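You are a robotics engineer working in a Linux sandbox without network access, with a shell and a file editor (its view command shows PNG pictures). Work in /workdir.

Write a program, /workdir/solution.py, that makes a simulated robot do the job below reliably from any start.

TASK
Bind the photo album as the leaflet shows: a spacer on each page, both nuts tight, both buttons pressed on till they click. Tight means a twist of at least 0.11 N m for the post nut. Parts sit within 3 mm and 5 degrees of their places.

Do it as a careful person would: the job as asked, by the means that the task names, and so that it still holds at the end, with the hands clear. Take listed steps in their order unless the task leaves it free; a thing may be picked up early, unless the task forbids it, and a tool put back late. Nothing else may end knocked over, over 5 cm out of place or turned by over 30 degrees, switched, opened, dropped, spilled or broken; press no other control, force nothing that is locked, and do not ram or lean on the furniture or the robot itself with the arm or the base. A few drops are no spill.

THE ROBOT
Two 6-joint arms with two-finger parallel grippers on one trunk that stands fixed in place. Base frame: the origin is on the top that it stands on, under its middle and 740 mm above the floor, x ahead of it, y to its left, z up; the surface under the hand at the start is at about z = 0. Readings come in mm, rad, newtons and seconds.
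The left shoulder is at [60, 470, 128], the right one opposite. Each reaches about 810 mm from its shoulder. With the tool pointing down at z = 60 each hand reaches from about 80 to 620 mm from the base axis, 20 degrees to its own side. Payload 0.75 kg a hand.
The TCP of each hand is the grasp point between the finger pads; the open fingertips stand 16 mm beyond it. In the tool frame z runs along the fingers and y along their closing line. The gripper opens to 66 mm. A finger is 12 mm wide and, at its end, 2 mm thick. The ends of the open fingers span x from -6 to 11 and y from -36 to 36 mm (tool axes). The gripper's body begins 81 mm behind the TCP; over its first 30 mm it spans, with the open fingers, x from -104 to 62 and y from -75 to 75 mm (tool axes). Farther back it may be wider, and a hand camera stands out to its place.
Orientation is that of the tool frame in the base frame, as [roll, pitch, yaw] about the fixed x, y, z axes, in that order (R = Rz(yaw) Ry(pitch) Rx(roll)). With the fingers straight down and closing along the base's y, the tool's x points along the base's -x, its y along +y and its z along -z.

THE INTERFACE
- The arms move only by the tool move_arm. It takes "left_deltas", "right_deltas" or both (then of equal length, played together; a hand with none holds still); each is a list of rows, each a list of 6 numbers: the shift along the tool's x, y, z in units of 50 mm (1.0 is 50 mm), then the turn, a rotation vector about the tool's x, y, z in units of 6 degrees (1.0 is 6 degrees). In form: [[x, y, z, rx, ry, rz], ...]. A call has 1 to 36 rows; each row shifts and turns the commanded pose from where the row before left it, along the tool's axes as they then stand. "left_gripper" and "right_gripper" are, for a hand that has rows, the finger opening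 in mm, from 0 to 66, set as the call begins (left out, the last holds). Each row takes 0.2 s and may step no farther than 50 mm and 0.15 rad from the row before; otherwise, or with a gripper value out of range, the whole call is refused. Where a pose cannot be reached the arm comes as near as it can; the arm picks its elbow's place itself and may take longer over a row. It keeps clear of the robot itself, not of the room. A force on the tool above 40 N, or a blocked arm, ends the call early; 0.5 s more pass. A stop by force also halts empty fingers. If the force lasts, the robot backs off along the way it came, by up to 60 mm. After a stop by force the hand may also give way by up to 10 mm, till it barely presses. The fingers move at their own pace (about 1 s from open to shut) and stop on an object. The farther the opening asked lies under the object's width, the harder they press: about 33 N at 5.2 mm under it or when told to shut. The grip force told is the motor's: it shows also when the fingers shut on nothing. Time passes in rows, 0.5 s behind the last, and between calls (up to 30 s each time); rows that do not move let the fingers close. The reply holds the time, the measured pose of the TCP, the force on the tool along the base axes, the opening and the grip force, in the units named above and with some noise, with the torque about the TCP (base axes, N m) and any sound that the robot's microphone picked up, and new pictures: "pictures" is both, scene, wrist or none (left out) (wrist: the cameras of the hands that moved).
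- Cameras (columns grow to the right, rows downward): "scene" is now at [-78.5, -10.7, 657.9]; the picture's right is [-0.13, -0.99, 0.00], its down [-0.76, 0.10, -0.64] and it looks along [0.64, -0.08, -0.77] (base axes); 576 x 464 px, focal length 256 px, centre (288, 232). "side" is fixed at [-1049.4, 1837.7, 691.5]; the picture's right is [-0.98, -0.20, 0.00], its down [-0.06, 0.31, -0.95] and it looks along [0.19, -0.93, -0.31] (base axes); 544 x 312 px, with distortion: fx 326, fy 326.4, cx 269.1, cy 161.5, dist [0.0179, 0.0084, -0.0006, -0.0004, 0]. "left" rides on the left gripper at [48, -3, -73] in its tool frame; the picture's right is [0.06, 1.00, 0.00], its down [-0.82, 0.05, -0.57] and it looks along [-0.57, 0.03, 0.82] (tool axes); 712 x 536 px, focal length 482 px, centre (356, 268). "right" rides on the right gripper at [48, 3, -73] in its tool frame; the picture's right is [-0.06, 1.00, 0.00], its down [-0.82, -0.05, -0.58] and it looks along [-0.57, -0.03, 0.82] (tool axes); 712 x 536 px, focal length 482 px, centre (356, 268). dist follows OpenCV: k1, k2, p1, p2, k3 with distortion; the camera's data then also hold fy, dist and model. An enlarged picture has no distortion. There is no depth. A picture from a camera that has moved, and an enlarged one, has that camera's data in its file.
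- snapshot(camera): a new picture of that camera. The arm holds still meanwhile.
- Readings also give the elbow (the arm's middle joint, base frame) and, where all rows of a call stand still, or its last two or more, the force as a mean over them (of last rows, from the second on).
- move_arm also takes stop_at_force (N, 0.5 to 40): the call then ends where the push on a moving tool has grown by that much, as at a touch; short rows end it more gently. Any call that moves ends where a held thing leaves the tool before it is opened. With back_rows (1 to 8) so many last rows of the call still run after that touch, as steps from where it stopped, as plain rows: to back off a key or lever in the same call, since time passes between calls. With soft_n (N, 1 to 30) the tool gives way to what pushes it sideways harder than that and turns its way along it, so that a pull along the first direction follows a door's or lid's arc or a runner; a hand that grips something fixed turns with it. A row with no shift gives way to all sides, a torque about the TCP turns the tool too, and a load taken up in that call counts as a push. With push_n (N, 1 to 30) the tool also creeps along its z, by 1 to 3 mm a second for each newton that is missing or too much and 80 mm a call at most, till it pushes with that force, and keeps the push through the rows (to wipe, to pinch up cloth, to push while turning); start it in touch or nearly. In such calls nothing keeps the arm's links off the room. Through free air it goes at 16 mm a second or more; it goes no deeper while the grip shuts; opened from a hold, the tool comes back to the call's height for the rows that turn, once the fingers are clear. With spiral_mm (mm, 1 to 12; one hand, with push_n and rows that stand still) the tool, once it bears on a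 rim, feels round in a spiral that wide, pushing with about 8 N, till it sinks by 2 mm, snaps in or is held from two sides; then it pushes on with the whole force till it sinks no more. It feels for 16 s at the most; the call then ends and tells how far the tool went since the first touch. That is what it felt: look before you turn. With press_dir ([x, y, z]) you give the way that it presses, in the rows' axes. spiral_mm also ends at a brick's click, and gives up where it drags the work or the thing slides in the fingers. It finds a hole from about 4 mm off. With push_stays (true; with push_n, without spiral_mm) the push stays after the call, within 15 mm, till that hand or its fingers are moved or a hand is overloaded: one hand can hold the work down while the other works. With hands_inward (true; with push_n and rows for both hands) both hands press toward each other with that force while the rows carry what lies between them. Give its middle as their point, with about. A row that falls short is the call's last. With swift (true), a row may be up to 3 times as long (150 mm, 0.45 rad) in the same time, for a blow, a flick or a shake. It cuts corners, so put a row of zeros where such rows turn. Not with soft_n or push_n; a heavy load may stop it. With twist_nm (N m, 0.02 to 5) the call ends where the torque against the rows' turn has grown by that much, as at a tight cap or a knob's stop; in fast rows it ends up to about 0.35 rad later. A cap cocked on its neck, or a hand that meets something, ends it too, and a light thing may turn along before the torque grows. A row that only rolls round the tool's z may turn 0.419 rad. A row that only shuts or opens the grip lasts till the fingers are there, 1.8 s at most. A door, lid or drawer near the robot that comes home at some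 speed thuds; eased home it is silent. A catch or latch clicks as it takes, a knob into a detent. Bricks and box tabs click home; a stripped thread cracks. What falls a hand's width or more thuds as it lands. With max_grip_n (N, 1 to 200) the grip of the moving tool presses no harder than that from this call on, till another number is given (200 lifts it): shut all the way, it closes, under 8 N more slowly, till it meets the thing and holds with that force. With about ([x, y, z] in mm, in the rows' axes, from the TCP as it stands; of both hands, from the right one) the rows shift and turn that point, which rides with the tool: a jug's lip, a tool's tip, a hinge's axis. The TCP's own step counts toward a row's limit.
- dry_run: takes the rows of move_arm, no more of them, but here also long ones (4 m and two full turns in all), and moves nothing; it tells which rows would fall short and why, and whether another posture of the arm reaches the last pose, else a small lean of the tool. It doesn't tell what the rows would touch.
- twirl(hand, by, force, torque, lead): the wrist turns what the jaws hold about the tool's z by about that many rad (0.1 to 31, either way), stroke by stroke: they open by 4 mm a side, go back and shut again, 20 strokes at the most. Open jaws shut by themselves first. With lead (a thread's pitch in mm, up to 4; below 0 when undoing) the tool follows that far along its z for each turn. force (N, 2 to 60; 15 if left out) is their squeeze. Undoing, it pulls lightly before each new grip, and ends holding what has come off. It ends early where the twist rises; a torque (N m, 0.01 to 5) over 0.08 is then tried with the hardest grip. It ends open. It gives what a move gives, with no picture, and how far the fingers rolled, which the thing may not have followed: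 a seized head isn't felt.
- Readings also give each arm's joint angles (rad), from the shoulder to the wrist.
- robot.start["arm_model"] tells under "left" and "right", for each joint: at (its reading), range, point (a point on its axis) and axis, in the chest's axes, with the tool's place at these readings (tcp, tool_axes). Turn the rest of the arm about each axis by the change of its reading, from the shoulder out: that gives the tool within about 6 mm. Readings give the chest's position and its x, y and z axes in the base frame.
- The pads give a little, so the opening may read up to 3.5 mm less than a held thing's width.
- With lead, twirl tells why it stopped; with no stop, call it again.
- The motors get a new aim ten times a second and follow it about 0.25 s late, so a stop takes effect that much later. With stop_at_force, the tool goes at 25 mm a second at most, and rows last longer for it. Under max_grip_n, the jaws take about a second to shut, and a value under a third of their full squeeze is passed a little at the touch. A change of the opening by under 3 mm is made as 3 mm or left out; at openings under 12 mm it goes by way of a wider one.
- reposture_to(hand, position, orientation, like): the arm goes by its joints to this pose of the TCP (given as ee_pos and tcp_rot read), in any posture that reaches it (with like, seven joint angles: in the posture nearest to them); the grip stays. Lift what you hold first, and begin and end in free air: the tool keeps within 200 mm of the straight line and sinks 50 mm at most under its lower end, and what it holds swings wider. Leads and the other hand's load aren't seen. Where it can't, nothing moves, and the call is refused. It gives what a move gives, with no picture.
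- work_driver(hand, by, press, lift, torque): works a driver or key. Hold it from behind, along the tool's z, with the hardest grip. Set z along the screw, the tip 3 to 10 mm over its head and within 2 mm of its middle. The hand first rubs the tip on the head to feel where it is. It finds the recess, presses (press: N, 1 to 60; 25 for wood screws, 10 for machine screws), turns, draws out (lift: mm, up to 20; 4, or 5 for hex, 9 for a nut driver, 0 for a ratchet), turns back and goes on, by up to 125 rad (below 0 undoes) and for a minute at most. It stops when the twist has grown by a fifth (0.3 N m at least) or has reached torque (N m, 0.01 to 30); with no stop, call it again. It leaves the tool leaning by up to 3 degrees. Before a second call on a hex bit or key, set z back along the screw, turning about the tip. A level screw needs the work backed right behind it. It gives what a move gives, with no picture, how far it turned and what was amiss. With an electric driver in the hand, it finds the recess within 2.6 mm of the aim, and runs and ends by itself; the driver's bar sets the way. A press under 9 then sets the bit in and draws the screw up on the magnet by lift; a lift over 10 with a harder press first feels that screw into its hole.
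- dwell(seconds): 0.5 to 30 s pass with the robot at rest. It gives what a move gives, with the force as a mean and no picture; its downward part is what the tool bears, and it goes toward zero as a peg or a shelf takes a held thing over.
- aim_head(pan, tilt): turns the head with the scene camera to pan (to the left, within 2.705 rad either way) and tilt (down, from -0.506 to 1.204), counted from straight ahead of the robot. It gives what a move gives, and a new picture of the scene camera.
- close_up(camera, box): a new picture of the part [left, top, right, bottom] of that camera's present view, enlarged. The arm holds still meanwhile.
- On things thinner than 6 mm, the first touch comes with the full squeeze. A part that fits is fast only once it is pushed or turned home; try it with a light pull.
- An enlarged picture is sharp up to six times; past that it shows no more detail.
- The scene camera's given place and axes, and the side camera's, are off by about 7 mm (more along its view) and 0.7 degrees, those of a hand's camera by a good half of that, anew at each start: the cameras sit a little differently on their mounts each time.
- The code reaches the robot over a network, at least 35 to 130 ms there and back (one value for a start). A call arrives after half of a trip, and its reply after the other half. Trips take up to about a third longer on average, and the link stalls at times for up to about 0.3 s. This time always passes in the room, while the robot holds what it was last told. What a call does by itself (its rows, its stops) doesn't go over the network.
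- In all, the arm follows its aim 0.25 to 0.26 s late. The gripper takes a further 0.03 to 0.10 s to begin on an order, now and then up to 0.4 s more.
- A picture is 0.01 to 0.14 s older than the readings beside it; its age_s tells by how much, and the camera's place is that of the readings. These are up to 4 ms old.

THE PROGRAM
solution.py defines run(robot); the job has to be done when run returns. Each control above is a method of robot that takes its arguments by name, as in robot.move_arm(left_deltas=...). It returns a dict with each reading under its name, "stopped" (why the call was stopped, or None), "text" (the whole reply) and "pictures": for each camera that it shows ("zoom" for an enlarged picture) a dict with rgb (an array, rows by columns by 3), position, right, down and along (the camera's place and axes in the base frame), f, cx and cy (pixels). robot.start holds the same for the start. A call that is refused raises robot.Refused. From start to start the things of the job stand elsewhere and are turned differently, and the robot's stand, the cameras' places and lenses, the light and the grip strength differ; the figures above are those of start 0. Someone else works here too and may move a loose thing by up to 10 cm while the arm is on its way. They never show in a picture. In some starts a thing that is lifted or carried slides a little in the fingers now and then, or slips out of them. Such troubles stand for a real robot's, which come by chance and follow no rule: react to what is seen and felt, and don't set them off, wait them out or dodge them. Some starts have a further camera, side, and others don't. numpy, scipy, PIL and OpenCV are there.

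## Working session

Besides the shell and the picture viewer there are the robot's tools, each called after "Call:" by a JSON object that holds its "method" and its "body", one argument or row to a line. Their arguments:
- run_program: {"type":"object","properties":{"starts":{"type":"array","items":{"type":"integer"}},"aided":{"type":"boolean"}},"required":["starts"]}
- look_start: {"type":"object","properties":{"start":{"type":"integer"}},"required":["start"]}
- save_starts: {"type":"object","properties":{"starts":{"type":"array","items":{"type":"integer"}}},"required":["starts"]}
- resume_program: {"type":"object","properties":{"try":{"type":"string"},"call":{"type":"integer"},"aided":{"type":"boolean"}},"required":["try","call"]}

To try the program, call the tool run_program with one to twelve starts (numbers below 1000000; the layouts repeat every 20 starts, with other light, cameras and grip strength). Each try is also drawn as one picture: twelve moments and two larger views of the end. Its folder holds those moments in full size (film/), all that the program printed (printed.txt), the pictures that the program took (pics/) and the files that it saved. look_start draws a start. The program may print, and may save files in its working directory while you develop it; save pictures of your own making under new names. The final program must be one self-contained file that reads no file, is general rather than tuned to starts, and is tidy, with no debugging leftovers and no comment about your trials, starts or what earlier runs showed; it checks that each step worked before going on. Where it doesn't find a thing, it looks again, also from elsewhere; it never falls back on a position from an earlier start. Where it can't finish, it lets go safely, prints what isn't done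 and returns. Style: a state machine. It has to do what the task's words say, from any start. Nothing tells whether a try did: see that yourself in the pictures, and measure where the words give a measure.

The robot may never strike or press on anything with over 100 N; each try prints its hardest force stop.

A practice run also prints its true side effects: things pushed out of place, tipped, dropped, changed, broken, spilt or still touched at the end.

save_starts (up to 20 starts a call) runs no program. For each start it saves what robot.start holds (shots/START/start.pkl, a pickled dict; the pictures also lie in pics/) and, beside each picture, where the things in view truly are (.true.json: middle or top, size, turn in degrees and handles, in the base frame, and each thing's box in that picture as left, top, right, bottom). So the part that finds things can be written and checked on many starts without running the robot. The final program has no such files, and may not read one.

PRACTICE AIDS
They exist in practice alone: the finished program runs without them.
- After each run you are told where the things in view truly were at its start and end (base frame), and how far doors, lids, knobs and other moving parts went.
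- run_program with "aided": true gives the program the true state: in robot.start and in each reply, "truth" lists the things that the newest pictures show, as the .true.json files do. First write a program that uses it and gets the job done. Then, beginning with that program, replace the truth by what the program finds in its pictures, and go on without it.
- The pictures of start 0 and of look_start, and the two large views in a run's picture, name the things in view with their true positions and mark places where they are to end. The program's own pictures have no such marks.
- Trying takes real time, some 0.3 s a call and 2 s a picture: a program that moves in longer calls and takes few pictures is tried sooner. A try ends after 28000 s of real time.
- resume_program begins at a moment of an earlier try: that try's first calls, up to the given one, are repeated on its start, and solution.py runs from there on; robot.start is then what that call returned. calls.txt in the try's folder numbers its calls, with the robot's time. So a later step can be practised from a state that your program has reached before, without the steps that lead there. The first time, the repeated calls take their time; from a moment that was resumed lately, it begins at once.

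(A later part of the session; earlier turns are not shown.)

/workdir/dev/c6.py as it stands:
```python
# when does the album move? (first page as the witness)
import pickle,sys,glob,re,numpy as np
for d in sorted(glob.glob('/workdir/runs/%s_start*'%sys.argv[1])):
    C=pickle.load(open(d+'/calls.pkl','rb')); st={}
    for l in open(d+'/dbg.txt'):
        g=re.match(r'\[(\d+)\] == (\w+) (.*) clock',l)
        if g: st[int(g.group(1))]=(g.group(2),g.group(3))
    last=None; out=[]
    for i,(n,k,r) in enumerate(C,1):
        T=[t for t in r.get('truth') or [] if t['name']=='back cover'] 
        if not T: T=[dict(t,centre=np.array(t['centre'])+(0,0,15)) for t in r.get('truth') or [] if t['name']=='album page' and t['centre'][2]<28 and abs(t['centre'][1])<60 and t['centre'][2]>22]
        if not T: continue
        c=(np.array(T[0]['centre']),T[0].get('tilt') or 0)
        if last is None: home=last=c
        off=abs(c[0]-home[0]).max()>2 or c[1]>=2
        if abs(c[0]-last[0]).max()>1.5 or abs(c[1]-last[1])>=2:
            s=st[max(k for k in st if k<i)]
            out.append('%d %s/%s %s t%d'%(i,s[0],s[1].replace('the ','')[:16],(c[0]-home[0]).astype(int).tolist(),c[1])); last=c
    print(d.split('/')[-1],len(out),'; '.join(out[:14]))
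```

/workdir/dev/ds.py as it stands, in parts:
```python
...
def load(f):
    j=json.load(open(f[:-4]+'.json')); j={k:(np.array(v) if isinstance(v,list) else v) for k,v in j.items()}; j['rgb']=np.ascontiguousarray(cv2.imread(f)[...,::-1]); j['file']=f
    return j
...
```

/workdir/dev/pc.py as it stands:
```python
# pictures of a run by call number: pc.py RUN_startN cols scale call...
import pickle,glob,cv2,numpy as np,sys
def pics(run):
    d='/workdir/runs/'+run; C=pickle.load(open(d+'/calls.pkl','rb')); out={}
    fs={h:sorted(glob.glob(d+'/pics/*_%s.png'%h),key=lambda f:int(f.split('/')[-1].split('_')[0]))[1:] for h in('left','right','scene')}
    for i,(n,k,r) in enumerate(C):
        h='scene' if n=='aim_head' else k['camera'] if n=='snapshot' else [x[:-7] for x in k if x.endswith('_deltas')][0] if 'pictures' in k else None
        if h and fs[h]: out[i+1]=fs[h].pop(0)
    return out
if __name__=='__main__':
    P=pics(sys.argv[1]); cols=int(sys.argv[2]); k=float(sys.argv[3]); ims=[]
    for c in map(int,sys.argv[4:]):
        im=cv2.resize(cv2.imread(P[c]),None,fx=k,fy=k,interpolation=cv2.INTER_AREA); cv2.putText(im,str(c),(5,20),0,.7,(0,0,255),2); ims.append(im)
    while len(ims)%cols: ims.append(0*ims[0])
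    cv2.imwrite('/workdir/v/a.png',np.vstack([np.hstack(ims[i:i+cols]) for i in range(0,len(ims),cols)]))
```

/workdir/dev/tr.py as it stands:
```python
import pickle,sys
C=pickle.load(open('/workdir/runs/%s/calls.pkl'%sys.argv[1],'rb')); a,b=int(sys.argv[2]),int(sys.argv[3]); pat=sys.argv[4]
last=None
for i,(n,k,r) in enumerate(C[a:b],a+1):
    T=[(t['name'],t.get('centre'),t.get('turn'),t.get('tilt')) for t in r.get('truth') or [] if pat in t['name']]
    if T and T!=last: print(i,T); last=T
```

Call:
{"method": "run_program", "body": {
  "starts": [81,83,85,86,88,91,92,94,95,96,97,98],
  "aided": true
}}

```text
start 81: the program ran to its end; ended at 1148 s after 697 calls; force stops 0; side effects: none; picture: runs/034_start81/film.png
truly, at the start (base frame, mm): album page middle [306.0, -205.0, 19.0], turned -87.0 degrees; spacer strip middle [359.0, 467.0, 18.0], turned 0.0 degrees; album page middle [225.0, 297.0, 19.0], turned -90.0 degrees; spacer strip middle [359.0, 437.0, 18.0], turned 0.0 degrees; album page middle [405.0, 298.0, 19.0], turned -90.0 degrees; spacer strip middle [359.0, 407.0, 18.0], turned 0.0 degrees; album page middle [217.0, -210.0, 19.0], turned -87.0 degrees; spacer strip middle [357.0, -319.0, 18.0], turned 3.0 degrees; album page middle [315.0, 297.0, 19.0], turned -90.0 degrees; spacer strip middle [360.0, -361.0, 18.0], turned 3.0 degrees; front cover middle [396.0, -200.0, 21.0], turned -87.0 degrees; post nut middle [246.0, 445.0, 14.0], turned -90.0 degrees; post nut middle [34.0, 226.0, 7.0], turned 50.0 degrees; snap button middle [248.0, -348.0, 13.0], turned -87.0 degrees; snap button middle [60.0, -181.0, 6.0], turned 9.0 degrees; back cover middle [325.0, 20.0, 39.0], turned -90.0 degrees
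truly, at the end (base frame, mm): album page middle [326.0, 21.0, 24.0], turned -90.0 degrees; spacer strip middle [347.0, 21.0, 25.0], turned -90.0 degrees; album page middle [325.0, 21.0, 29.0], turned -90.0 degrees; spacer strip middle [348.0, 21.0, 35.0], turned -90.0 degrees; album page middle [325.0, 21.0, 34.0], turned -90.0 degrees; spacer strip middle [347.0, 21.0, 30.0], turned -90.0 degrees; album page middle [326.0, 21.0, 39.0], turned -90.0 degrees; spacer strip middle [347.0, 21.0, 45.0], turned 90.0 degrees; album page middle [325.0, 21.0, 44.0], turned -90.0 degrees; spacer strip middle [347.0, 21.0, 40.0], turned 90.0 degrees; front cover middle [325.0, 21.0, 51.0], turned -90.0 degrees; post nut middle [348.0, 81.0, 57.0], turned 154.0 degrees; post nut middle [348.0, -39.0, 57.0], turned 32.0 degrees; snap button middle [314.0, 79.0, 56.0], turned 40.0 degrees; snap button middle [314.0, -37.0, 56.0], turned -80.0 degrees; left page board middle [315.0, 345.0, 8.0], turned -90.0 degrees
The album is bound.

start 83: the program ran to its end; ended at 1401 s after 871 calls; force stops 0; side effects: none; picture: runs/034_start83/film.png
truly, at the start (base frame, mm): album page middle [343.0, -280.0, 19.0], turned -82.0 degrees; spacer strip middle [405.0, 392.0, 18.0], turned 0.0 degrees; album page middle [270.0, 222.0, 19.0], turned -90.0 degrees; spacer strip middle [405.0, 362.0, 18.0], turned 0.0 degrees; album page middle [450.0, 222.0, 19.0], turned -90.0 degrees; spacer strip middle [405.0, 332.0, 18.0], turned 0.0 degrees; album page middle [253.0, -292.0, 19.0], turned -82.0 degrees; spacer strip middle [402.0, -389.0, 18.0], turned 8.0 degrees; album page middle [360.0, 222.0, 19.0], turned -90.0 degrees; spacer strip middle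 [408.0, -430.0, 18.0], turned 8.0 degrees; front cover middle [432.0, -268.0, 21.0], turned -82.0 degrees; post nut middle [292.0, 370.0, 14.0], turned -90.0 degrees; post nut middle [78.0, 307.0, 7.0], turned -131.0 degrees; snap button middle [329.0, -479.0, 9.0], turned -34.0 degrees; snap button middle [107.0, -334.0, 6.0], turned -99.0 degrees; back cover middle [375.0, -30.0, 39.0], turned -90.0 degrees
truly, at the end (base frame, mm): album page middle [376.0, -30.0, 24.0], turned -90.0 degrees; spacer strip middle [397.0, -30.0, 25.0], turned -90.0 degrees; album page middle [376.0, -30.0, 29.0], turned -90.0 degrees; spacer strip middle [397.0, -30.0, 30.0], turned -90.0 degrees; album page middle [376.0, -29.0, 34.0], turned -90.0 degrees; spacer strip middle [398.0, -29.0, 35.0], turned -90.0 degrees; album page middle [375.0, -30.0, 39.0], turned -90.0 degrees; spacer strip middle [398.0, -29.0, 45.0], turned 90.0 degrees; album page middle [376.0, -30.0, 44.0], turned -90.0 degrees; spacer strip middle [397.0, -29.0, 40.0], turned 90.0 degrees; front cover middle [376.0, -29.0, 51.0], turned -90.0 degrees; post nut middle [398.0, 31.0, 57.0], turned 161.0 degrees; post nut middle [398.0, -89.0, 57.0], turned -96.0 degrees; snap button middle [366.0, 29.0, 56.0], turned 120.0 degrees; snap button middle [365.0, -87.0, 56.0], turned -164.0 degrees; right page board middle [339.0, -289.0, 8.0], turned -81.0 degrees
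the red page, thread: it is not seen in the fingers
the green page, pick: stopped in row 6 (right hand): the held thing left the tool; the commanded pose is now the measured one
the right nut, pick: it has left the fingers
The album is bound.

start 85: the program ran to its end; ended at 1234 s after 748 calls; force stops 0; side effects: none; picture: runs/034_start85/film.png
truly, at the start (base frame, mm): album page middle [349.0, -288.0, 19.0], turned -84.0 degrees; spacer strip middle [410.0, 409.0, 18.0], turned -3.0 degrees; album page middle [266.0, 246.0, 19.0], turned -93.0 degrees; spacer strip middle [408.0, 379.0, 18.0], turned -3.0 degrees; album page middle [446.0, 237.0, 19.0], turned -93.0 degrees; spacer strip middle [407.0, 349.0, 18.0], turned -3.0 degrees; album page middle [259.0, -296.0, 19.0], turned -84.0 degrees; spacer strip middle [405.0, -399.0, 18.0], turned 6.0 degrees; album page middle [356.0, 241.0, 19.0], turned -93.0 degrees; spacer strip middle [409.0, -441.0, 18.0], turned 6.0 degrees; front cover middle [438.0, -279.0, 21.0], turned -84.0 degrees; post nut middle [296.0, 393.0, 14.0], turned -93.0 degrees; post nut middle [171.0, 340.0, 7.0], turned 114.0 degrees; snap button middle [297.0, -434.0, 13.0], turned -84.0 degrees; snap button middle [248.0, -468.0, 13.0], turned 96.0 degrees; right page board middle [353.0, -336.0, 8.0], turned -84.0 degrees
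truly, at the end (base frame, mm): album page middle [376.0, -31.0, 24.0], turned -90.0 degrees; spacer strip middle [398.0, -30.0, 40.0], turned -91.0 degrees; album page middle [375.0, -30.0, 29.0], turned -90.0 degrees; spacer strip middle [397.0, -30.0, 35.0], turned -90.0 degrees; album page middle [376.0, -31.0, 34.0], turned -90.0 degrees; spacer strip middle [398.0, -30.0, 45.0], turned -90.0 degrees; album page middle [376.0, -30.0, 39.0], turned -90.0 degrees; spacer strip middle [398.0, -31.0, 25.0], turned 90.0 degrees; album page middle [375.0, -30.0, 44.0], turned -90.0 degrees; spacer strip middle [398.0, -30.0, 30.0], turned 90.0 degrees; front cover middle [376.0, -30.0, 51.0], turned -90.0 degrees; post nut middle [398.0, 29.0, 57.0], turned 140.0 degrees; post nut middle [398.0, -91.0, 57.0], turned 110.0 degrees; snap button middle [365.0, 28.0, 56.0], turned 59.0 degrees; snap button middle [365.0, -88.0, 56.0], turned -160.0 degrees; right page board middle [353.0, -336.0, 8.0], turned -84.0 degrees
the right nut, pick: it is no longer there
The album is bound.

start 86: the program ran to its end; ended at 1303 s after 810 calls; force stops 0; side effects: none; picture: runs/034_start86/film.png
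truly, at the start (base frame, mm): album page middle [305.0, -258.0, 19.0], turned -86.0 degrees; spacer strip middle [355.0, 442.0, 18.0], turned 0.0 degrees; album page middle [220.0, 272.0, 19.0], turned -90.0 degrees; spacer strip middle [355.0, 412.0, 18.0], turned 0.0 degrees; album page middle [400.0, 272.0, 19.0], turned -90.0 degrees; spacer strip middle [355.0, 382.0, 18.0], turned 0.0 degrees; album page middle [215.0, -264.0, 19.0], turned -86.0 degrees; spacer strip middle [357.0, -371.0, 18.0], turned 4.0 degrees; album page middle [310.0, 272.0, 19.0], turned -90.0 degrees; spacer strip middle [360.0, -413.0, 18.0], turned 4.0 degrees; front cover middle [395.0, -253.0, 21.0], turned -86.0 degrees; post nut middle [243.0, 443.0, 14.0], turned 73.0 degrees; post nut middle [158.0, 366.0, 7.0], turned 56.0 degrees; snap button middle [248.0, -402.0, 13.0], turned -86.0 degrees; snap button middle [108.0, -173.0, 6.0], turned 85.0 degrees; back cover middle [325.0, 20.0, 39.0], turned -90.0 degrees
truly, at the end (base frame, mm): album page middle [325.0, 21.0, 24.0], turned -90.0 degrees; spacer strip middle [348.0, 21.0, 35.0], turned -90.0 degrees; album page middle [325.0, 20.0, 29.0], turned -90.0 degrees; spacer strip middle [347.0, 20.0, 40.0], turned -90.0 degrees; album page middle [325.0, 21.0, 34.0], turned -90.0 degrees; spacer strip middle [347.0, 21.0, 45.0], turned -90.0 degrees; album page middle [325.0, 21.0, 39.0], turned -90.0 degrees; spacer strip middle [347.0, 21.0, 30.0], turned 90.0 degrees; album page middle [325.0, 21.0, 44.0], turned -90.0 degrees; spacer strip middle [347.0, 21.0, 25.0], turned 90.0 degrees; front cover middle [325.0, 20.0, 51.0], turned -90.0 degrees; post nut middle [347.0, 81.0, 57.0], turned -149.0 degrees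; post nut middle [347.0, -39.0, 57.0], turned 25.0 degrees; snap button middle [314.0, 78.0, 56.0], turned -30.0 degrees; snap button middle [314.0, -38.0, 56.0], turned -15.0 degrees; right page board middle [308.0, -306.0, 8.0], turned -86.0 degrees
the spacer on the purple page, pick: the fingers have not taken it
the right nut, pick: the fingers do not come down beside it
The album is bound.

start 88: the program ran to its end; ended at 1207 s after 722 calls; force stops 0; side effects: none; picture: runs/034_start88/film.png
truly, at the start (base frame, mm): album page middle [350.0, -235.0, 19.0], turned -87.0 degrees; spacer strip middle [405.0, 433.0, 18.0], turned 1.0 degrees; album page middle [274.0, 260.0, 19.0], turned -89.0 degrees; spacer strip middle [406.0, 403.0, 18.0], turned 1.0 degrees; album page middle [454.0, 264.0, 19.0], turned -89.0 degrees; spacer strip middle [407.0, 373.0, 18.0], turned 1.0 degrees; album page middle [260.0, -240.0, 19.0], turned -87.0 degrees; spacer strip middle [400.0, -349.0, 18.0], turned 3.0 degrees; album page middle [364.0, 262.0, 19.0], turned -89.0 degrees; spacer strip middle [403.0, -391.0, 18.0], turned 3.0 degrees; front cover middle [440.0, -230.0, 21.0], turned -87.0 degrees; post nut middle [293.0, 408.0, 14.0], turned -89.0 degrees; post nut middle [216.0, 279.0, 9.0], turned 17.0 degrees; snap button middle [290.0, -433.0, 10.0], turned 106.0 degrees; snap button middle [52.0, -165.0, 6.0], turned 67.0 degrees; back cover middle [375.0, 20.0, 39.0], turned -90.0 degrees
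truly, at the end (base frame, mm): album page middle [375.0, 20.0, 24.0], turned -90.0 degrees; spacer strip middle [397.0, 20.0, 35.0], turned -90.0 degrees; album page middle [375.0, 21.0, 29.0], turned -90.0 degrees; spacer strip middle [397.0, 21.0, 30.0], turned -90.0 degrees; album page middle [375.0, 20.0, 34.0], turned -90.0 degrees; spacer strip middle [397.0, 21.0, 25.0], turned -90.0 degrees; album page middle [376.0, 21.0, 39.0], turned -90.0 degrees; spacer strip middle [397.0, 21.0, 45.0], turned 90.0 degrees; album page middle [376.0, 20.0, 44.0], turned -90.0 degrees; spacer strip middle [397.0, 20.0, 40.0], turned 90.0 degrees; front cover middle [375.0, 21.0, 51.0], turned -90.0 degrees; post nut middle [398.0, 81.0, 57.0], turned 149.0 degrees; post nut middle [398.0, -39.0, 57.0], turned 160.0 degrees; snap button middle [364.0, 79.0, 56.0], turned 158.0 degrees; snap button middle [364.0, -37.0, 56.0], turned -59.0 degrees; right page board middle [352.0, -283.0, 8.0], turned -87.0 degrees
The album is bound.

start 91: the program ran to its end; ended at 1157 s after 674 calls; force stops 0; side effects: none; picture: runs/034_start91/film.png
truly, at the start (base frame, mm): album page middle [355.0, -291.0, 19.0], turned -92.0 degrees; spacer strip middle [411.0, 393.0, 18.0], turned -1.0 degrees; album page middle [274.0, 225.0, 19.0], turned -91.0 degrees; spacer strip middle [411.0, 363.0, 18.0], turned -1.0 degrees; album page middle [454.0, 222.0, 19.0], turned -91.0 degrees; spacer strip middle [411.0, 333.0, 18.0], turned -1.0 degrees; album page middle [265.0, -288.0, 19.0], turned -92.0 degrees; spacer strip middle [397.0, -409.0, 18.0], turned -2.0 degrees; album page middle [364.0, 224.0, 19.0], turned -91.0 degrees; spacer strip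 middle [395.0, -451.0, 18.0], turned -2.0 degrees; front cover middle [445.0, -294.0, 21.0], turned -92.0 degrees; post nut middle [298.0, 373.0, 14.0], turned -91.0 degrees; post nut middle [120.0, 154.0, 7.0], turned 151.0 degrees; snap button middle [331.0, -485.0, 10.0], turned 169.0 degrees; snap button middle [115.0, -268.0, 6.0], turned 78.0 degrees; back cover middle [375.0, -30.0, 39.0], turned -90.0 degrees
truly, at the end (base frame, mm): album page middle [376.0, -30.0, 24.0], turned -90.0 degrees; spacer strip middle [398.0, -30.0, 35.0], turned -90.0 degrees; album page middle [376.0, -30.0, 29.0], turned -90.0 degrees; spacer strip middle [397.0, -30.0, 30.0], turned -90.0 degrees; album page middle [376.0, -30.0, 34.0], turned -90.0 degrees; spacer strip middle [398.0, -30.0, 25.0], turned -90.0 degrees; album page middle [376.0, -30.0, 39.0], turned -90.0 degrees; spacer strip middle [398.0, -30.0, 40.0], turned 90.0 degrees; album page middle [376.0, -30.0, 44.0], turned -90.0 degrees; spacer strip middle [397.0, -30.0, 45.0], turned 90.0 degrees; front cover middle [375.0, -30.0, 51.0], turned -90.0 degrees; post nut middle [398.0, 30.0, 57.0], turned 161.0 degrees; post nut middle [398.0, -90.0, 57.0], turned 135.0 degrees; snap button middle [364.0, 28.0, 56.0], turned -92.0 degrees; snap button middle [364.0, -88.0, 56.0], turned 6.0 degrees; right page board middle [354.0, -339.0, 8.0], turned -92.0 degrees
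The album is bound.

start 92: the program ran to its end; ended at 1183 s after 716 calls; force stops 0; side effects: none; picture: runs/034_start92/film.png
truly, at the start (base frame, mm): album page middle [360.0, -282.0, 19.0], turned -90.0 degrees; spacer strip middle [410.0, 374.0, 18.0], turned -3.0 degrees; album page middle [267.0, 211.0, 19.0], turned -93.0 degrees; spacer strip middle [409.0, 344.0, 18.0], turned -3.0 degrees; album page middle [447.0, 202.0, 19.0], turned -93.0 degrees; spacer strip middle [407.0, 314.0, 18.0], turned -3.0 degrees; album page middle [270.0, -282.0, 19.0], turned -90.0 degrees; spacer strip middle [405.0, -398.0, 18.0], turned 0.0 degrees; album page middle [357.0, 207.0, 19.0], turned -93.0 degrees; spacer strip middle [405.0, -440.0, 18.0], turned 0.0 degrees; front cover middle [450.0, -282.0, 21.0], turned -90.0 degrees; post nut middle [296.0, 358.0, 14.0], turned -93.0 degrees; post nut middle [224.0, 336.0, 14.0], turned -51.0 degrees; snap button middle [312.0, -479.0, 6.0], turned -26.0 degrees; snap button middle [120.0, -223.0, 6.0], turned -178.0 degrees; back cover middle [375.0, -30.0, 39.0], turned -90.0 degrees
truly, at the end (base frame, mm): album page middle [375.0, -30.0, 24.0], turned -90.0 degrees; spacer strip middle [397.0, -30.0, 35.0], turned -90.0 degrees; album page middle [375.0, -30.0, 29.0], turned -90.0 degrees; spacer strip middle [397.0, -29.0, 40.0], turned -90.0 degrees; album page middle [375.0, -30.0, 34.0], turned -90.0 degrees; spacer strip middle [397.0, -31.0, 45.0], turned -90.0 degrees; album page middle [375.0, -30.0, 39.0], turned -90.0 degrees; spacer strip middle [397.0, -30.0, 25.0], turned 90.0 degrees; album page middle [375.0, -30.0, 44.0], turned -90.0 degrees; spacer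 strip middle [397.0, -31.0, 30.0], turned 90.0 degrees; front cover middle [375.0, -31.0, 51.0], turned -90.0 degrees; post nut middle [397.0, 30.0, 57.0], turned 157.0 degrees; post nut middle [397.0, -90.0, 57.0], turned -171.0 degrees; snap button middle [364.0, 27.0, 56.0], turned 148.0 degrees; snap button middle [364.0, -89.0, 56.0], turned 105.0 degrees; right page board middle [360.0, -330.0, 8.0], turned -90.0 degrees
The album is bound.

start 94: the program ran to its end; ended at 1271 s after 785 calls; force stops 0; side effects: none; picture: runs/034_start94/film.png
truly, at the start (base frame, mm): album page middle [360.0, -282.0, 19.0], turned -90.0 degrees; spacer strip middle [407.0, 376.0, 18.0], turned -2.0 degrees; album page middle [265.0, 212.0, 19.0], turned -92.0 degrees; spacer strip middle [405.0, 346.0, 18.0], turned -2.0 degrees; album page middle [445.0, 205.0, 19.0], turned -92.0 degrees; spacer strip middle [404.0, 316.0, 18.0], turned -2.0 degrees; album page middle [270.0, -282.0, 19.0], turned -90.0 degrees; spacer strip middle [405.0, -398.0, 18.0], turned 0.0 degrees; album page middle [355.0, 208.0, 19.0], turned -92.0 degrees; spacer strip middle [405.0, -440.0, 18.0], turned 0.0 degrees; front cover middle [450.0, -282.0, 21.0], turned -90.0 degrees; post nut middle [293.0, 359.0, 14.0], turned -92.0 degrees; post nut middle [166.0, 161.0, 7.0], turned -8.0 degrees; snap button middle [294.0, -422.0, 13.0], turned -90.0 degrees; snap button middle [168.0, -365.0, 6.0], turned -74.0 degrees; back cover middle [375.0, -30.0, 39.0], turned -90.0 degrees
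truly, at the end (base frame, mm): album page middle [375.0, -29.0, 24.0], turned -90.0 degrees; spacer strip middle [397.0, -30.0, 35.0], turned -90.0 degrees; album page middle [376.0, -30.0, 29.0], turned -90.0 degrees; spacer strip middle [397.0, -30.0, 40.0], turned -90.0 degrees; album page middle [376.0, -29.0, 34.0], turned -90.0 degrees; spacer strip middle [397.0, -29.0, 45.0], turned -90.0 degrees; album page middle [375.0, -30.0, 39.0], turned -90.0 degrees; spacer strip middle [398.0, -29.0, 25.0], turned 90.0 degrees; album page middle [375.0, -29.0, 44.0], turned -90.0 degrees; spacer strip middle [398.0, -30.0, 30.0], turned 90.0 degrees; front cover middle [375.0, -30.0, 51.0], turned -90.0 degrees; post nut middle [398.0, 30.0, 57.0], turned 157.0 degrees; post nut middle [397.0, -90.0, 57.0], turned -34.0 degrees; snap button middle [364.0, 28.0, 56.0], turned 46.0 degrees; snap button middle [364.0, -88.0, 56.0], turned -118.0 degrees; right page board middle [360.0, -330.0, 8.0], turned -90.0 degrees
The album is bound.

start 95: the program ran to its end; ended at 1197 s after 725 calls; force stops 0; side effects: none; picture: runs/034_start95/film.png
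truly, at the start (base frame, mm): album page middle [334.0, -309.0, 19.0], turned -98.0 degrees; spacer strip middle [413.0, 395.0, 18.0], turned 0.0 degrees; album page middle [278.0, 225.0, 19.0], turned -90.0 degrees; spacer strip middle [413.0, 365.0, 18.0], turned 0.0 degrees; album page middle [458.0, 225.0, 19.0], turned -90.0 degrees; spacer strip middle [413.0, 335.0, 18.0], turned 0.0 degrees; album page middle [245.0, -297.0, 19.0], turned -98.0 degrees; spacer strip middle [363.0, -430.0, 18.0], turned -8.0 degrees; album page middle [368.0, 225.0, 19.0], turned -90.0 degrees; spacer strip middle [358.0, -471.0, 18.0], turned -8.0 degrees; front cover middle [424.0, -321.0, 21.0], turned -98.0 degrees; post nut middle [300.0, 373.0, 14.0], turned -90.0 degrees; post nut middle [117.0, 207.0, 7.0], turned 150.0 degrees; snap button middle [477.0, -354.0, 9.0], turned -106.0 degrees; snap button middle [238.0, -480.0, 13.0], turned 30.0 degrees; back cover middle [375.0, -30.0, 39.0], turned -90.0 degrees
truly, at the end (base frame, mm): album page middle [375.0, -30.0, 24.0], turned -90.0 degrees; spacer strip middle [398.0, -30.0, 25.0], turned -90.0 degrees; album page middle [375.0, -30.0, 29.0], turned -90.0 degrees; spacer strip middle [397.0, -30.0, 30.0], turned -89.0 degrees; album page middle [375.0, -31.0, 34.0], turned -90.0 degrees; spacer strip middle [397.0, -31.0, 35.0], turned -90.0 degrees; album page middle [376.0, -30.0, 39.0], turned -90.0 degrees; spacer strip middle [398.0, -30.0, 40.0], turned 90.0 degrees; album page middle [376.0, -30.0, 44.0], turned -90.0 degrees; spacer strip middle [398.0, -30.0, 45.0], turned 90.0 degrees; front cover middle [376.0, -31.0, 51.0], turned -90.0 degrees; post nut middle [397.0, 30.0, 57.0], turned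 162.0 degrees; post nut middle [398.0, -90.0, 57.0], turned 130.0 degrees; snap button middle [364.0, 27.0, 56.0], turned -86.0 degrees; snap button middle [365.0, -89.0, 56.0], turned 121.0 degrees; right page board middle [328.0, -356.0, 8.0], turned -98.0 degrees
the red button, pick: it is no longer there
The album is bound.

start 96: the program ran to its end; ended at 1436 s after 854 calls; force stops 0; side effects: none; picture: runs/034_start96/film.png
truly, at the start (base frame, mm): album page middle [363.0, -255.0, 19.0], turned -89.0 degrees; spacer strip middle [405.0, 392.0, 18.0], turned 0.0 degrees; album page middle [270.0, 222.0, 19.0], turned -90.0 degrees; spacer strip middle [405.0, 362.0, 18.0], turned 0.0 degrees; album page middle [450.0, 222.0, 19.0], turned -90.0 degrees; spacer strip middle [405.0, 332.0, 18.0], turned 0.0 degrees; album page middle [273.0, -256.0, 19.0], turned -89.0 degrees; spacer strip middle [409.0, -371.0, 18.0], turned 1.0 degrees; album page middle [360.0, 222.0, 19.0], turned -90.0 degrees; spacer strip middle [409.0, -413.0, 18.0], turned 1.0 degrees; front cover middle [453.0, -254.0, 21.0], turned -89.0 degrees; post nut middle [292.0, 370.0, 14.0], turned -90.0 degrees; post nut middle [98.0, 327.0, 7.0], turned -103.0 degrees; snap button middle [298.0, -396.0, 13.0], turned -89.0 degrees; snap button middle [230.0, -425.0, 13.0], turned 7.0 degrees; back cover middle [375.0, -30.0, 39.0], turned -90.0 degrees
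truly, at the end (base frame, mm): album page middle [376.0, -30.0, 24.0], turned -90.0 degrees; spacer strip middle [398.0, -30.0, 35.0], turned -90.0 degrees; album page middle [375.0, -29.0, 29.0], turned -90.0 degrees; spacer strip middle [397.0, -30.0, 40.0], turned -90.0 degrees; album page middle [376.0, -30.0, 34.0], turned -90.0 degrees; spacer strip middle [397.0, -29.0, 45.0], turned -90.0 degrees; album page middle [376.0, -30.0, 39.0], turned -90.0 degrees; spacer strip middle [398.0, -30.0, 25.0], turned 90.0 degrees; album page middle [376.0, -30.0, 44.0], turned -90.0 degrees; spacer strip middle [398.0, -29.0, 30.0], turned 90.0 degrees; front cover middle [376.0, -29.0, 51.0], turned -90.0 degrees; post nut middle [398.0, 30.0, 57.0], turned 164.0 degrees; post nut middle [398.0, -90.0, 57.0], turned -152.0 degrees; snap button middle [364.0, 29.0, 56.0], turned 46.0 degrees; snap button middle [365.0, -87.0, 56.0], turned -40.0 degrees; right page board middle [363.0, -303.0, 8.0], turned -89.0 degrees
the green page, pick: it has left the fingers
the right nut, set_down: stopped in row 5 (left hand): the held thing left the tool; the commanded pose is now the measured one
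the right nut, pick: it is no longer there
the right nut, pick: it has left the fingers
The album is bound.

start 97: the program ran to its end; ended at 1188 s after 701 calls; force stops 0; side effects: none; picture: runs/034_start97/film.png
truly, at the start (base frame, mm): album page middle [356.0, -284.0, 19.0], turned -93.0 degrees; spacer strip middle [405.0, 392.0, 18.0], turned 0.0 degrees; album page middle [270.0, 222.0, 19.0], turned -90.0 degrees; spacer strip middle [405.0, 362.0, 18.0], turned 0.0 degrees; album page middle [450.0, 222.0, 19.0], turned -90.0 degrees; spacer strip middle [405.0, 332.0, 18.0], turned 0.0 degrees; album page middle [266.0, -280.0, 19.0], turned -93.0 degrees; spacer strip middle [395.0, -402.0, 18.0], turned -3.0 degrees; album page middle [360.0, 222.0, 19.0], turned -90.0 degrees; spacer strip middle [393.0, -444.0, 18.0], turned -3.0 degrees; front cover middle [445.0, -289.0, 21.0], turned -93.0 degrees; post nut middle [290.0, 419.0, 8.0], turned -76.0 degrees; post nut middle [112.0, 308.0, 7.0], turned 123.0 degrees; snap button middle [346.0, -480.0, 9.0], turned 75.0 degrees; snap button middle [119.0, -275.0, 6.0], turned -36.0 degrees; back cover middle [375.0, -30.0, 39.0], turned -90.0 degrees
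truly, at the end (base frame, mm): album page middle [375.0, -31.0, 24.0], turned -90.0 degrees; spacer strip middle [397.0, -30.0, 25.0], turned -90.0 degrees; album page middle [375.0, -30.0, 29.0], turned -90.0 degrees; spacer strip middle [397.0, -30.0, 35.0], turned -90.0 degrees; album page middle [375.0, -30.0, 34.0], turned -90.0 degrees; spacer strip middle [397.0, -30.0, 45.0], turned -90.0 degrees; album page middle [375.0, -30.0, 39.0], turned -90.0 degrees; spacer strip middle [397.0, -30.0, 30.0], turned 90.0 degrees; album page middle [375.0, -30.0, 44.0], turned -90.0 degrees; spacer strip middle [397.0, -30.0, 40.0], turned 90.0 degrees; front cover middle [375.0, -31.0, 51.0], turned -90.0 degrees; post nut middle [397.0, 30.0, 57.0], turned -119.0 degrees; post nut middle [397.0, -90.0, 57.0], turned 138.0 degrees; snap button middle [364.0, 27.0, 56.0], turned 162.0 degrees; snap button middle [364.0, -89.0, 56.0], turned -112.0 degrees; right page board middle [353.0, -332.0, 8.0], turned -93.0 degrees
The album is bound.

start 98: the program ran to its end; ended at 1186 s after 706 calls; force stops 0; side effects: none; picture: runs/034_start98/film.png
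truly, at the start (base frame, mm): album page middle [360.0, -282.0, 19.0], turned -90.0 degrees; spacer strip middle [405.0, 392.0, 18.0], turned 0.0 degrees; album page middle [270.0, 222.0, 19.0], turned -90.0 degrees; spacer strip middle [405.0, 362.0, 18.0], turned 0.0 degrees; album page middle [450.0, 222.0, 19.0], turned -90.0 degrees; spacer strip middle [405.0, 332.0, 18.0], turned 0.0 degrees; album page middle [270.0, -282.0, 19.0], turned -90.0 degrees; spacer strip middle [405.0, -398.0, 18.0], turned 0.0 degrees; album page middle [360.0, 222.0, 19.0], turned -90.0 degrees; spacer strip middle [405.0, -440.0, 18.0], turned 0.0 degrees; front cover middle [450.0, -282.0, 21.0], turned -90.0 degrees; post nut middle [292.0, 370.0, 14.0], turned -90.0 degrees; post nut middle [173.0, 207.0, 7.0], turned -127.0 degrees; snap button middle [335.0, -479.0, 6.0], turned -57.0 degrees; snap button middle [165.0, -231.0, 6.0], turned -178.0 degrees; back cover middle [375.0, -30.0, 39.0], turned -90.0 degrees
truly, at the end (base frame, mm): album page middle [376.0, -29.0, 24.0], turned -90.0 degrees; spacer strip middle [397.0, -29.0, 35.0], turned -90.0 degrees; album page middle [376.0, -30.0, 29.0], turned -90.0 degrees; spacer strip middle [397.0, -30.0, 40.0], turned -90.0 degrees; album page middle [376.0, -29.0, 34.0], turned -90.0 degrees; spacer strip middle [398.0, -30.0, 45.0], turned -90.0 degrees; album page middle [376.0, -29.0, 39.0], turned -90.0 degrees; spacer strip middle [397.0, -29.0, 25.0], turned 90.0 degrees; album page middle [375.0, -30.0, 44.0], turned -90.0 degrees; spacer strip middle [398.0, -30.0, 30.0], turned 90.0 degrees; front cover middle [375.0, -29.0, 51.0], turned -90.0 degrees; post nut middle [398.0, 31.0, 57.0], turned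 160.0 degrees; post nut middle [398.0, -89.0, 57.0], turned -159.0 degrees; snap button middle [364.0, 29.0, 56.0], turned -177.0 degrees; snap button middle [364.0, -87.0, 56.0], turned 120.0 degrees; right page board middle [360.0, -330.0, 8.0], turned -90.0 degrees
the orange page, pick: it has left the fingers
the green page, pick: it has left the fingers
The album is bound.
```

```bash
cd /workdir; export OMP_NUM_THREADS=1; python3 dev/c3.py 034 | awk '{print $1,$2,$3,$NF}' | tr '\n' ';'; echo; python3 dev/c6.py 034 | cut -c1-260; python3 dev/tr.py 034_start83 0 900 "right page board" | head -30; sed -n 22,75p runs/034_start83/dbg.txt | cut -c1-170
```

```text
034_start81 l 33.0 s2198(11/10)*;034_start81 r 33.0 s2216(2/16)*;034_start83 l 29.1 s2201(2/39):0.17;034_start83 r 28.6 s2206(0/4)*;034_start85 l 24.4 s2217(2/28)*;034_start85 r 25.0 s2205(9/23)*;034_start86 l 33.2 s2210(2/2)*;034_start86 r 33.1 s2210(6/24)*;034_start88 l 32.8 s2208(2/24)*;034_start88 r 33.0 s2215(1/23)*;034_start91 l 32.8 s2201(11/39):0.23;034_start91 r 33.3 s2200(10/20)*;034_start92 l 27.6 s2207(1/13)*;034_start92 r 26.6 s2217(3/39):0.29;034_start94 l 21.0 s2205(2/39):0.24;034_start94 r 21.0 s2204(2/39):0.19;034_start95 l 33.2 s2204(4/4)*;034_start95 r 32.9 s2209(9/28)*;034_start96 l 25.6 s2204(3/39):0.23;034_start96 r 25.4 s2211(1/40):0.19;034_start97 l 33.0 s2203(1/10)*;034_start97 r 32.7 s2200(4/11)*;034_start98 l 30.9 s2205(7/7)*;034_start98 r 31.6 s2213(16/25)*;
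034_start81 0 
034_start83 2 444 RUN_DOWN/left nut [1, 0, 1] t3; 445 RUN_DOWN/left nut [0, 0, 0] t0
034_start85 2 387 RUN_DOWN/left nut [1, -1, 1] t2; 388 RUN_DOWN/left nut [0, 0, 0] t0
034_start86 0 
034_start88 0 
034_start91 0 
034_start92 0 
034_start94 0 
034_start95 0 
034_start96 0 
034_start97 0 
034_start98 2 411 RUN_DOWN/left nut [1, 0, 1] t3; 412 RUN_DOWN/left nut [0, 0, 0] t0
2 [('right page board', [349.0, -327.0, 8.0], None, 0)]
60 [('right page board', [343.0, -297.0, 8.0], None, 0)]
61 [('right page board', [341.0, -292.0, 8.0], None, 0)]
62 [('right page board', [340.0, -289.0, 8.0], None, 0)]
63 [('right page board', [339.0, -289.0, 8.0], None, 0)]
[22] calib [1.97 2.77 2.18 2.45 1.1  1.31 1.29 3.51 2.32] [-0.42  0.05 -0.02 -0.   -0.77 -1.94] [8.45 2.2  0.95] [-0.01  0.04  0.03]
[22] posts 0.06 0.64
[22] == SURVEY the red page clock 78.0
[45] == LOCATE the red page clock 133.0
[47] examine the red page [ 360.5 -275.    18.5] -> 0.98 194 0.93 red [ 360.2  -274.97   19.28] 0.1 -81.91
[47] == PICK the red page clock 144.1
[48]     sink [-0.35  0.42 20.05] [2.1 0.4 3.3]
[49]     sink [ 0.95  0.93 12.48] [0.  0.  2.7]
[50]     sink [0.73 0.48 8.1 ] [1.7 0.4 2.9]
[51]     sink [ 0.07 -1.27  4.39] [ 0.8 -0.4  3.2]
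[52]     sink [0.25 0.39 2.43] [0.8 1.4 3.1]
[53]     sink [ 0.35  0.46 -0.45] [0.8 0.8 2.7]
[53] down [ 0.35  0.46 -0.45] [0.8 0.8 2.7]
[54] shut 57.2 17.4 [-0.15  0.11 -1.06]
[54]     rise from [ 366.85 -322.26   28.69] 48.69 [1.9 0.4 6. ] [ -1.94  -8.97 -12.96   2.25  -0.65   0.13]
[55]     rise [ 365.8  -322.04   53.9 ] [-1.2 -0.1 -4.2]
[56] == THREAD the red page clock 154.2
[58] held 0.27 36 0.17 [ 6.79  0.74  8.94 -6.22  2.16  0.55] 57.7 17.4
[58] SETBACK it is not seen in the fingers
[58] == RECOVER the red page clock 157.7
[58] == SET_DOWN the red page clock 157.7
[61]     sink [ 2.52 -1.33 19.13] [ 2.6 -3.   4.1]
[62]     sink [ 0.45 -0.04 12.82] [ 3.1 -2.6  3.2]
[63]     sink [-0.4  -0.08  8.24] [ 2.2 -4.2  2.9]
[64]     sink [-0.37 -0.35  4.53] [ 1.5 -5.8  6.2]
[65]     sink [-0.42 -0.05  3.33] [ 0.4 -5.1 11.2]
[65] set [-0.42 -0.05  3.33] [ 0.4 -5.1 11.2] 178.75 1.32 1.28
[65]     rise from [ 366.8  -322.44   31.16] 61.16 [ 0.4 -5.1 11.2] [ -2.51 -11.22 -19.14   3.31  -0.91   0.1 ]
[66]     rise [ 364.22 -314.53   69.26] [-0.4  0.3 -4. ]
[66] == LOCATE the red page clock 170.3
[68] examine the red page [ 360.2  -274.97   19.28] -> 0.93 189 0.96 red [ 359.89 -279.63   19.12] 5.35 -80.97
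[68] == PICK the red page clock 173.2
[69]     sink [-0.15  0.47 20.41] [ 1.1 -0.1  2.7]
[70]     sink [ 0.16  1.61 12.94] [1.2 0.  2.4]
[71]     sink [-0.25  1.34  7.96] [ 1.7 -0.6  1.6]
[72]     sink [ 0.13 -0.91  5.53] [0.4 0.6 2.5]
[73]     sink [-0.13 -1.04  2.36] [0.  0.1 2.2]
[74]     sink [ 1.27  0.07 -0.72] [0.9 0.9 2.2]
[74] down [ 1.27  0.07 -0.72] [0.9 0.9 2.2]
[75] shut 57.2 17.6 [ 0.88  0.7  -1.21]
[75]     rise from [ 368.2  -324.91   32.78] 52.78 [1.  0.5 3. ] [-0.44 -5.88 -9.4   1.53 -0.48  0.27]
[76]     rise [ 367.58 -324.85   54.08] [-0.8 -0.3 -5.1]
[77] == THREAD the red page clock 183.4
[79] held 0.96 165 0.88 [ 0.12  0.76 -2.14  0.03 -2.25  0.46] 57.2 18.3
[81] held 0.97 167 0.88 [-0.01 -0.   -0.02  0.03  0.02 -0.  ] 57.2 17.8
[82]     sink [-0.38  0.11 17.81] [4.4 6.8 0.3]
[83]     sink [ 0.33  0.21 14.48] [2.9 4.6 2. ]
[84]     sink [ 1.26  1.26 12.28] [1.  2.2 2.7]
[85]     sink [-0.11 -0.61  6.69] [-0.1  0.7  2.1]
[86]     sink [0.84 0.42 5.59] [1.4 1.2 2.1]
[87]     sink [ 0.71 -0.09  1.8 ] [0.3 2.  2. ]
[88]     sink [-0.16 -0.07 -0.75] [-0.7 -0.5  1. ]
[89] held 0.97 166 0.84 [ 0.02  0.01 -0.   -0.01 -0.06 -0.  ] 57.2 18.3
[89]   holes [ 0.1  -0.24 -4.33 -0.2  -0.24 -5.81] [ True  True] [0.5 1.3 2.8] 0
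```

```bash
cd /workdir; python3 - <<'EOF'
import pickle
C=pickle.load(open('/workdir/runs/034_start83/calls.pkl','rb'))
for i,(n,k,r) in enumerate(C[53:68],54):
    T=[(t['name'][:11],t.get('centre'),t.get('tilt')) for t in r.get('truth') or [] if t.get('centre') and (('album page' in t['name'] and t['centre'][0]>300 and t['centre'][1]<60) or 'right page b' in t['name'] or 'front cov' in t['name'])]
    print(i,[round(v,1) for v in r.get('right_ee_pos',[])],r.get('right_gripper_width'),r.get('right_wrist_force'),(r.get('stopped') or '')[:30],r.get('heard'),T)
EOF
python3 dev/pc.py 034_start83 3 0.6 47 58 67
```

```text
54 [350.0, -326.6, 28.0] 57.2 [1.9, 0.4, 6.0]  None [('album page', [342.0, -280.0, 19.0], 0), ('front cover', [432.0, -268.0, 21.0], 0), ('right page ', [349.0, -327.0, 8.0], 0)]
55 [349.2, -326.6, 53.3] 57.2 [-1.2, -0.1, -4.2]  None [('album page', [341.0, -279.0, 44.0], 1), ('front cover', [432.0, -268.0, 21.0], 0), ('right page ', [349.0, -327.0, 8.0], 0)]
56 [350.9, -328.6, 150.9] 58.2 [-0.7, 0.1, -5.0]  None [('album page', [346.0, -296.0, 91.0], 50), ('front cover', [432.0, -268.0, 21.0], 0), ('right page ', [349.0, -327.0, 8.0], 0)]
57 [376.3, -77.8, 151.4] 57.7 [-6.4, -9.0, -2.8]  None [('album page', [372.0, -112.0, 92.0], 119), ('front cover', [449.0, -268.0, 21.0], 0)]
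58 [376.6, -77.5, 151.7] 57.7 [-5.4, -9.0, -3.6]  None [('album page', [372.0, -111.0, 92.0], 119), ('front cover', [449.0, -268.0, 21.0], 0)]
59 [352.6, -326.6, 157.3] 57.5 [6.0, 3.2, 0.7]  None [('album page', [348.0, -306.0, 96.0], 66), ('front cover', [449.0, -268.0, 21.0], 0), ('right page ', [349.0, -327.0, 8.0], 0)]
60 [354.2, -332.1, 53.6] 57.2 [2.7, -3.9, 5.5]  None [('album page', [347.0, -289.0, 33.0], 16), ('front cover', [442.0, -238.0, 21.0], 0), ('right page ', [343.0, -297.0, 8.0], 0)]
61 [352.3, -328.4, 46.6] 57.2 [2.6, -3.0, 4.1]  None [('album page', [345.0, -285.0, 29.0], 13), ('front cover', [440.0, -233.0, 21.0], 0), ('right page ', [341.0, -292.0, 8.0], 0)]
62 [350.3, -327.1, 39.8] 57.2 [3.1, -2.6, 3.2]  None [('album page', [343.0, -283.0, 25.0], 10), ('front cover', [439.0, -230.0, 21.0], 0), ('right page ', [340.0, -289.0, 8.0], 0)]
63 [349.7, -327.1, 35.2] 57.2 [2.2, -4.2, 2.9]  None [('album page', [342.0, -283.0, 22.0], 8), ('front cover', [438.0, -230.0, 21.0], 0), ('right page ', [339.0, -289.0, 8.0], 0)]
64 [349.9, -327.3, 31.6] 57.2 [1.5, -5.8, 6.2]  None [('album page', [342.0, -283.0, 19.0], 6), ('front cover', [438.0, -230.0, 21.0], 0), ('right page ', [339.0, -289.0, 8.0], 0)]
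65 [349.8, -327.0, 30.3] 57.2 [0.4, -5.1, 11.2]  None [('album page', [342.0, -284.0, 19.0], 5), ('front cover', [438.0, -230.0, 21.0], 0), ('right page ', [339.0, -289.0, 8.0], 0)]
66 [347.6, -319.3, 68.4] 66.0 [-0.4, 0.3, -4.0]  None [('album page', [342.0, -284.0, 19.0], 5), ('front cover', [438.0, -230.0, 21.0], 0), ('right page ', [339.0, -289.0, 8.0], 0)]
67 [346.4, -333.5, 107.2] 66.0 [-1.6, 0.3, -3.8]  None [('album page', [342.0, -284.0, 19.0], 5), ('front cover', [438.0, -230.0, 21.0], 0), ('right page ', [339.0, -289.0, 8.0], 0)]
68 [353.1, -328.0, 60.5] 66.0 [1.9, 0.6, 2.8]  None [('album page', [342.0, -284.0, 19.0], 5), ('front cover', [438.0, -230.0, 21.0], 0), ('right page ', [339.0, -289.0, 8.0], 0)]
```

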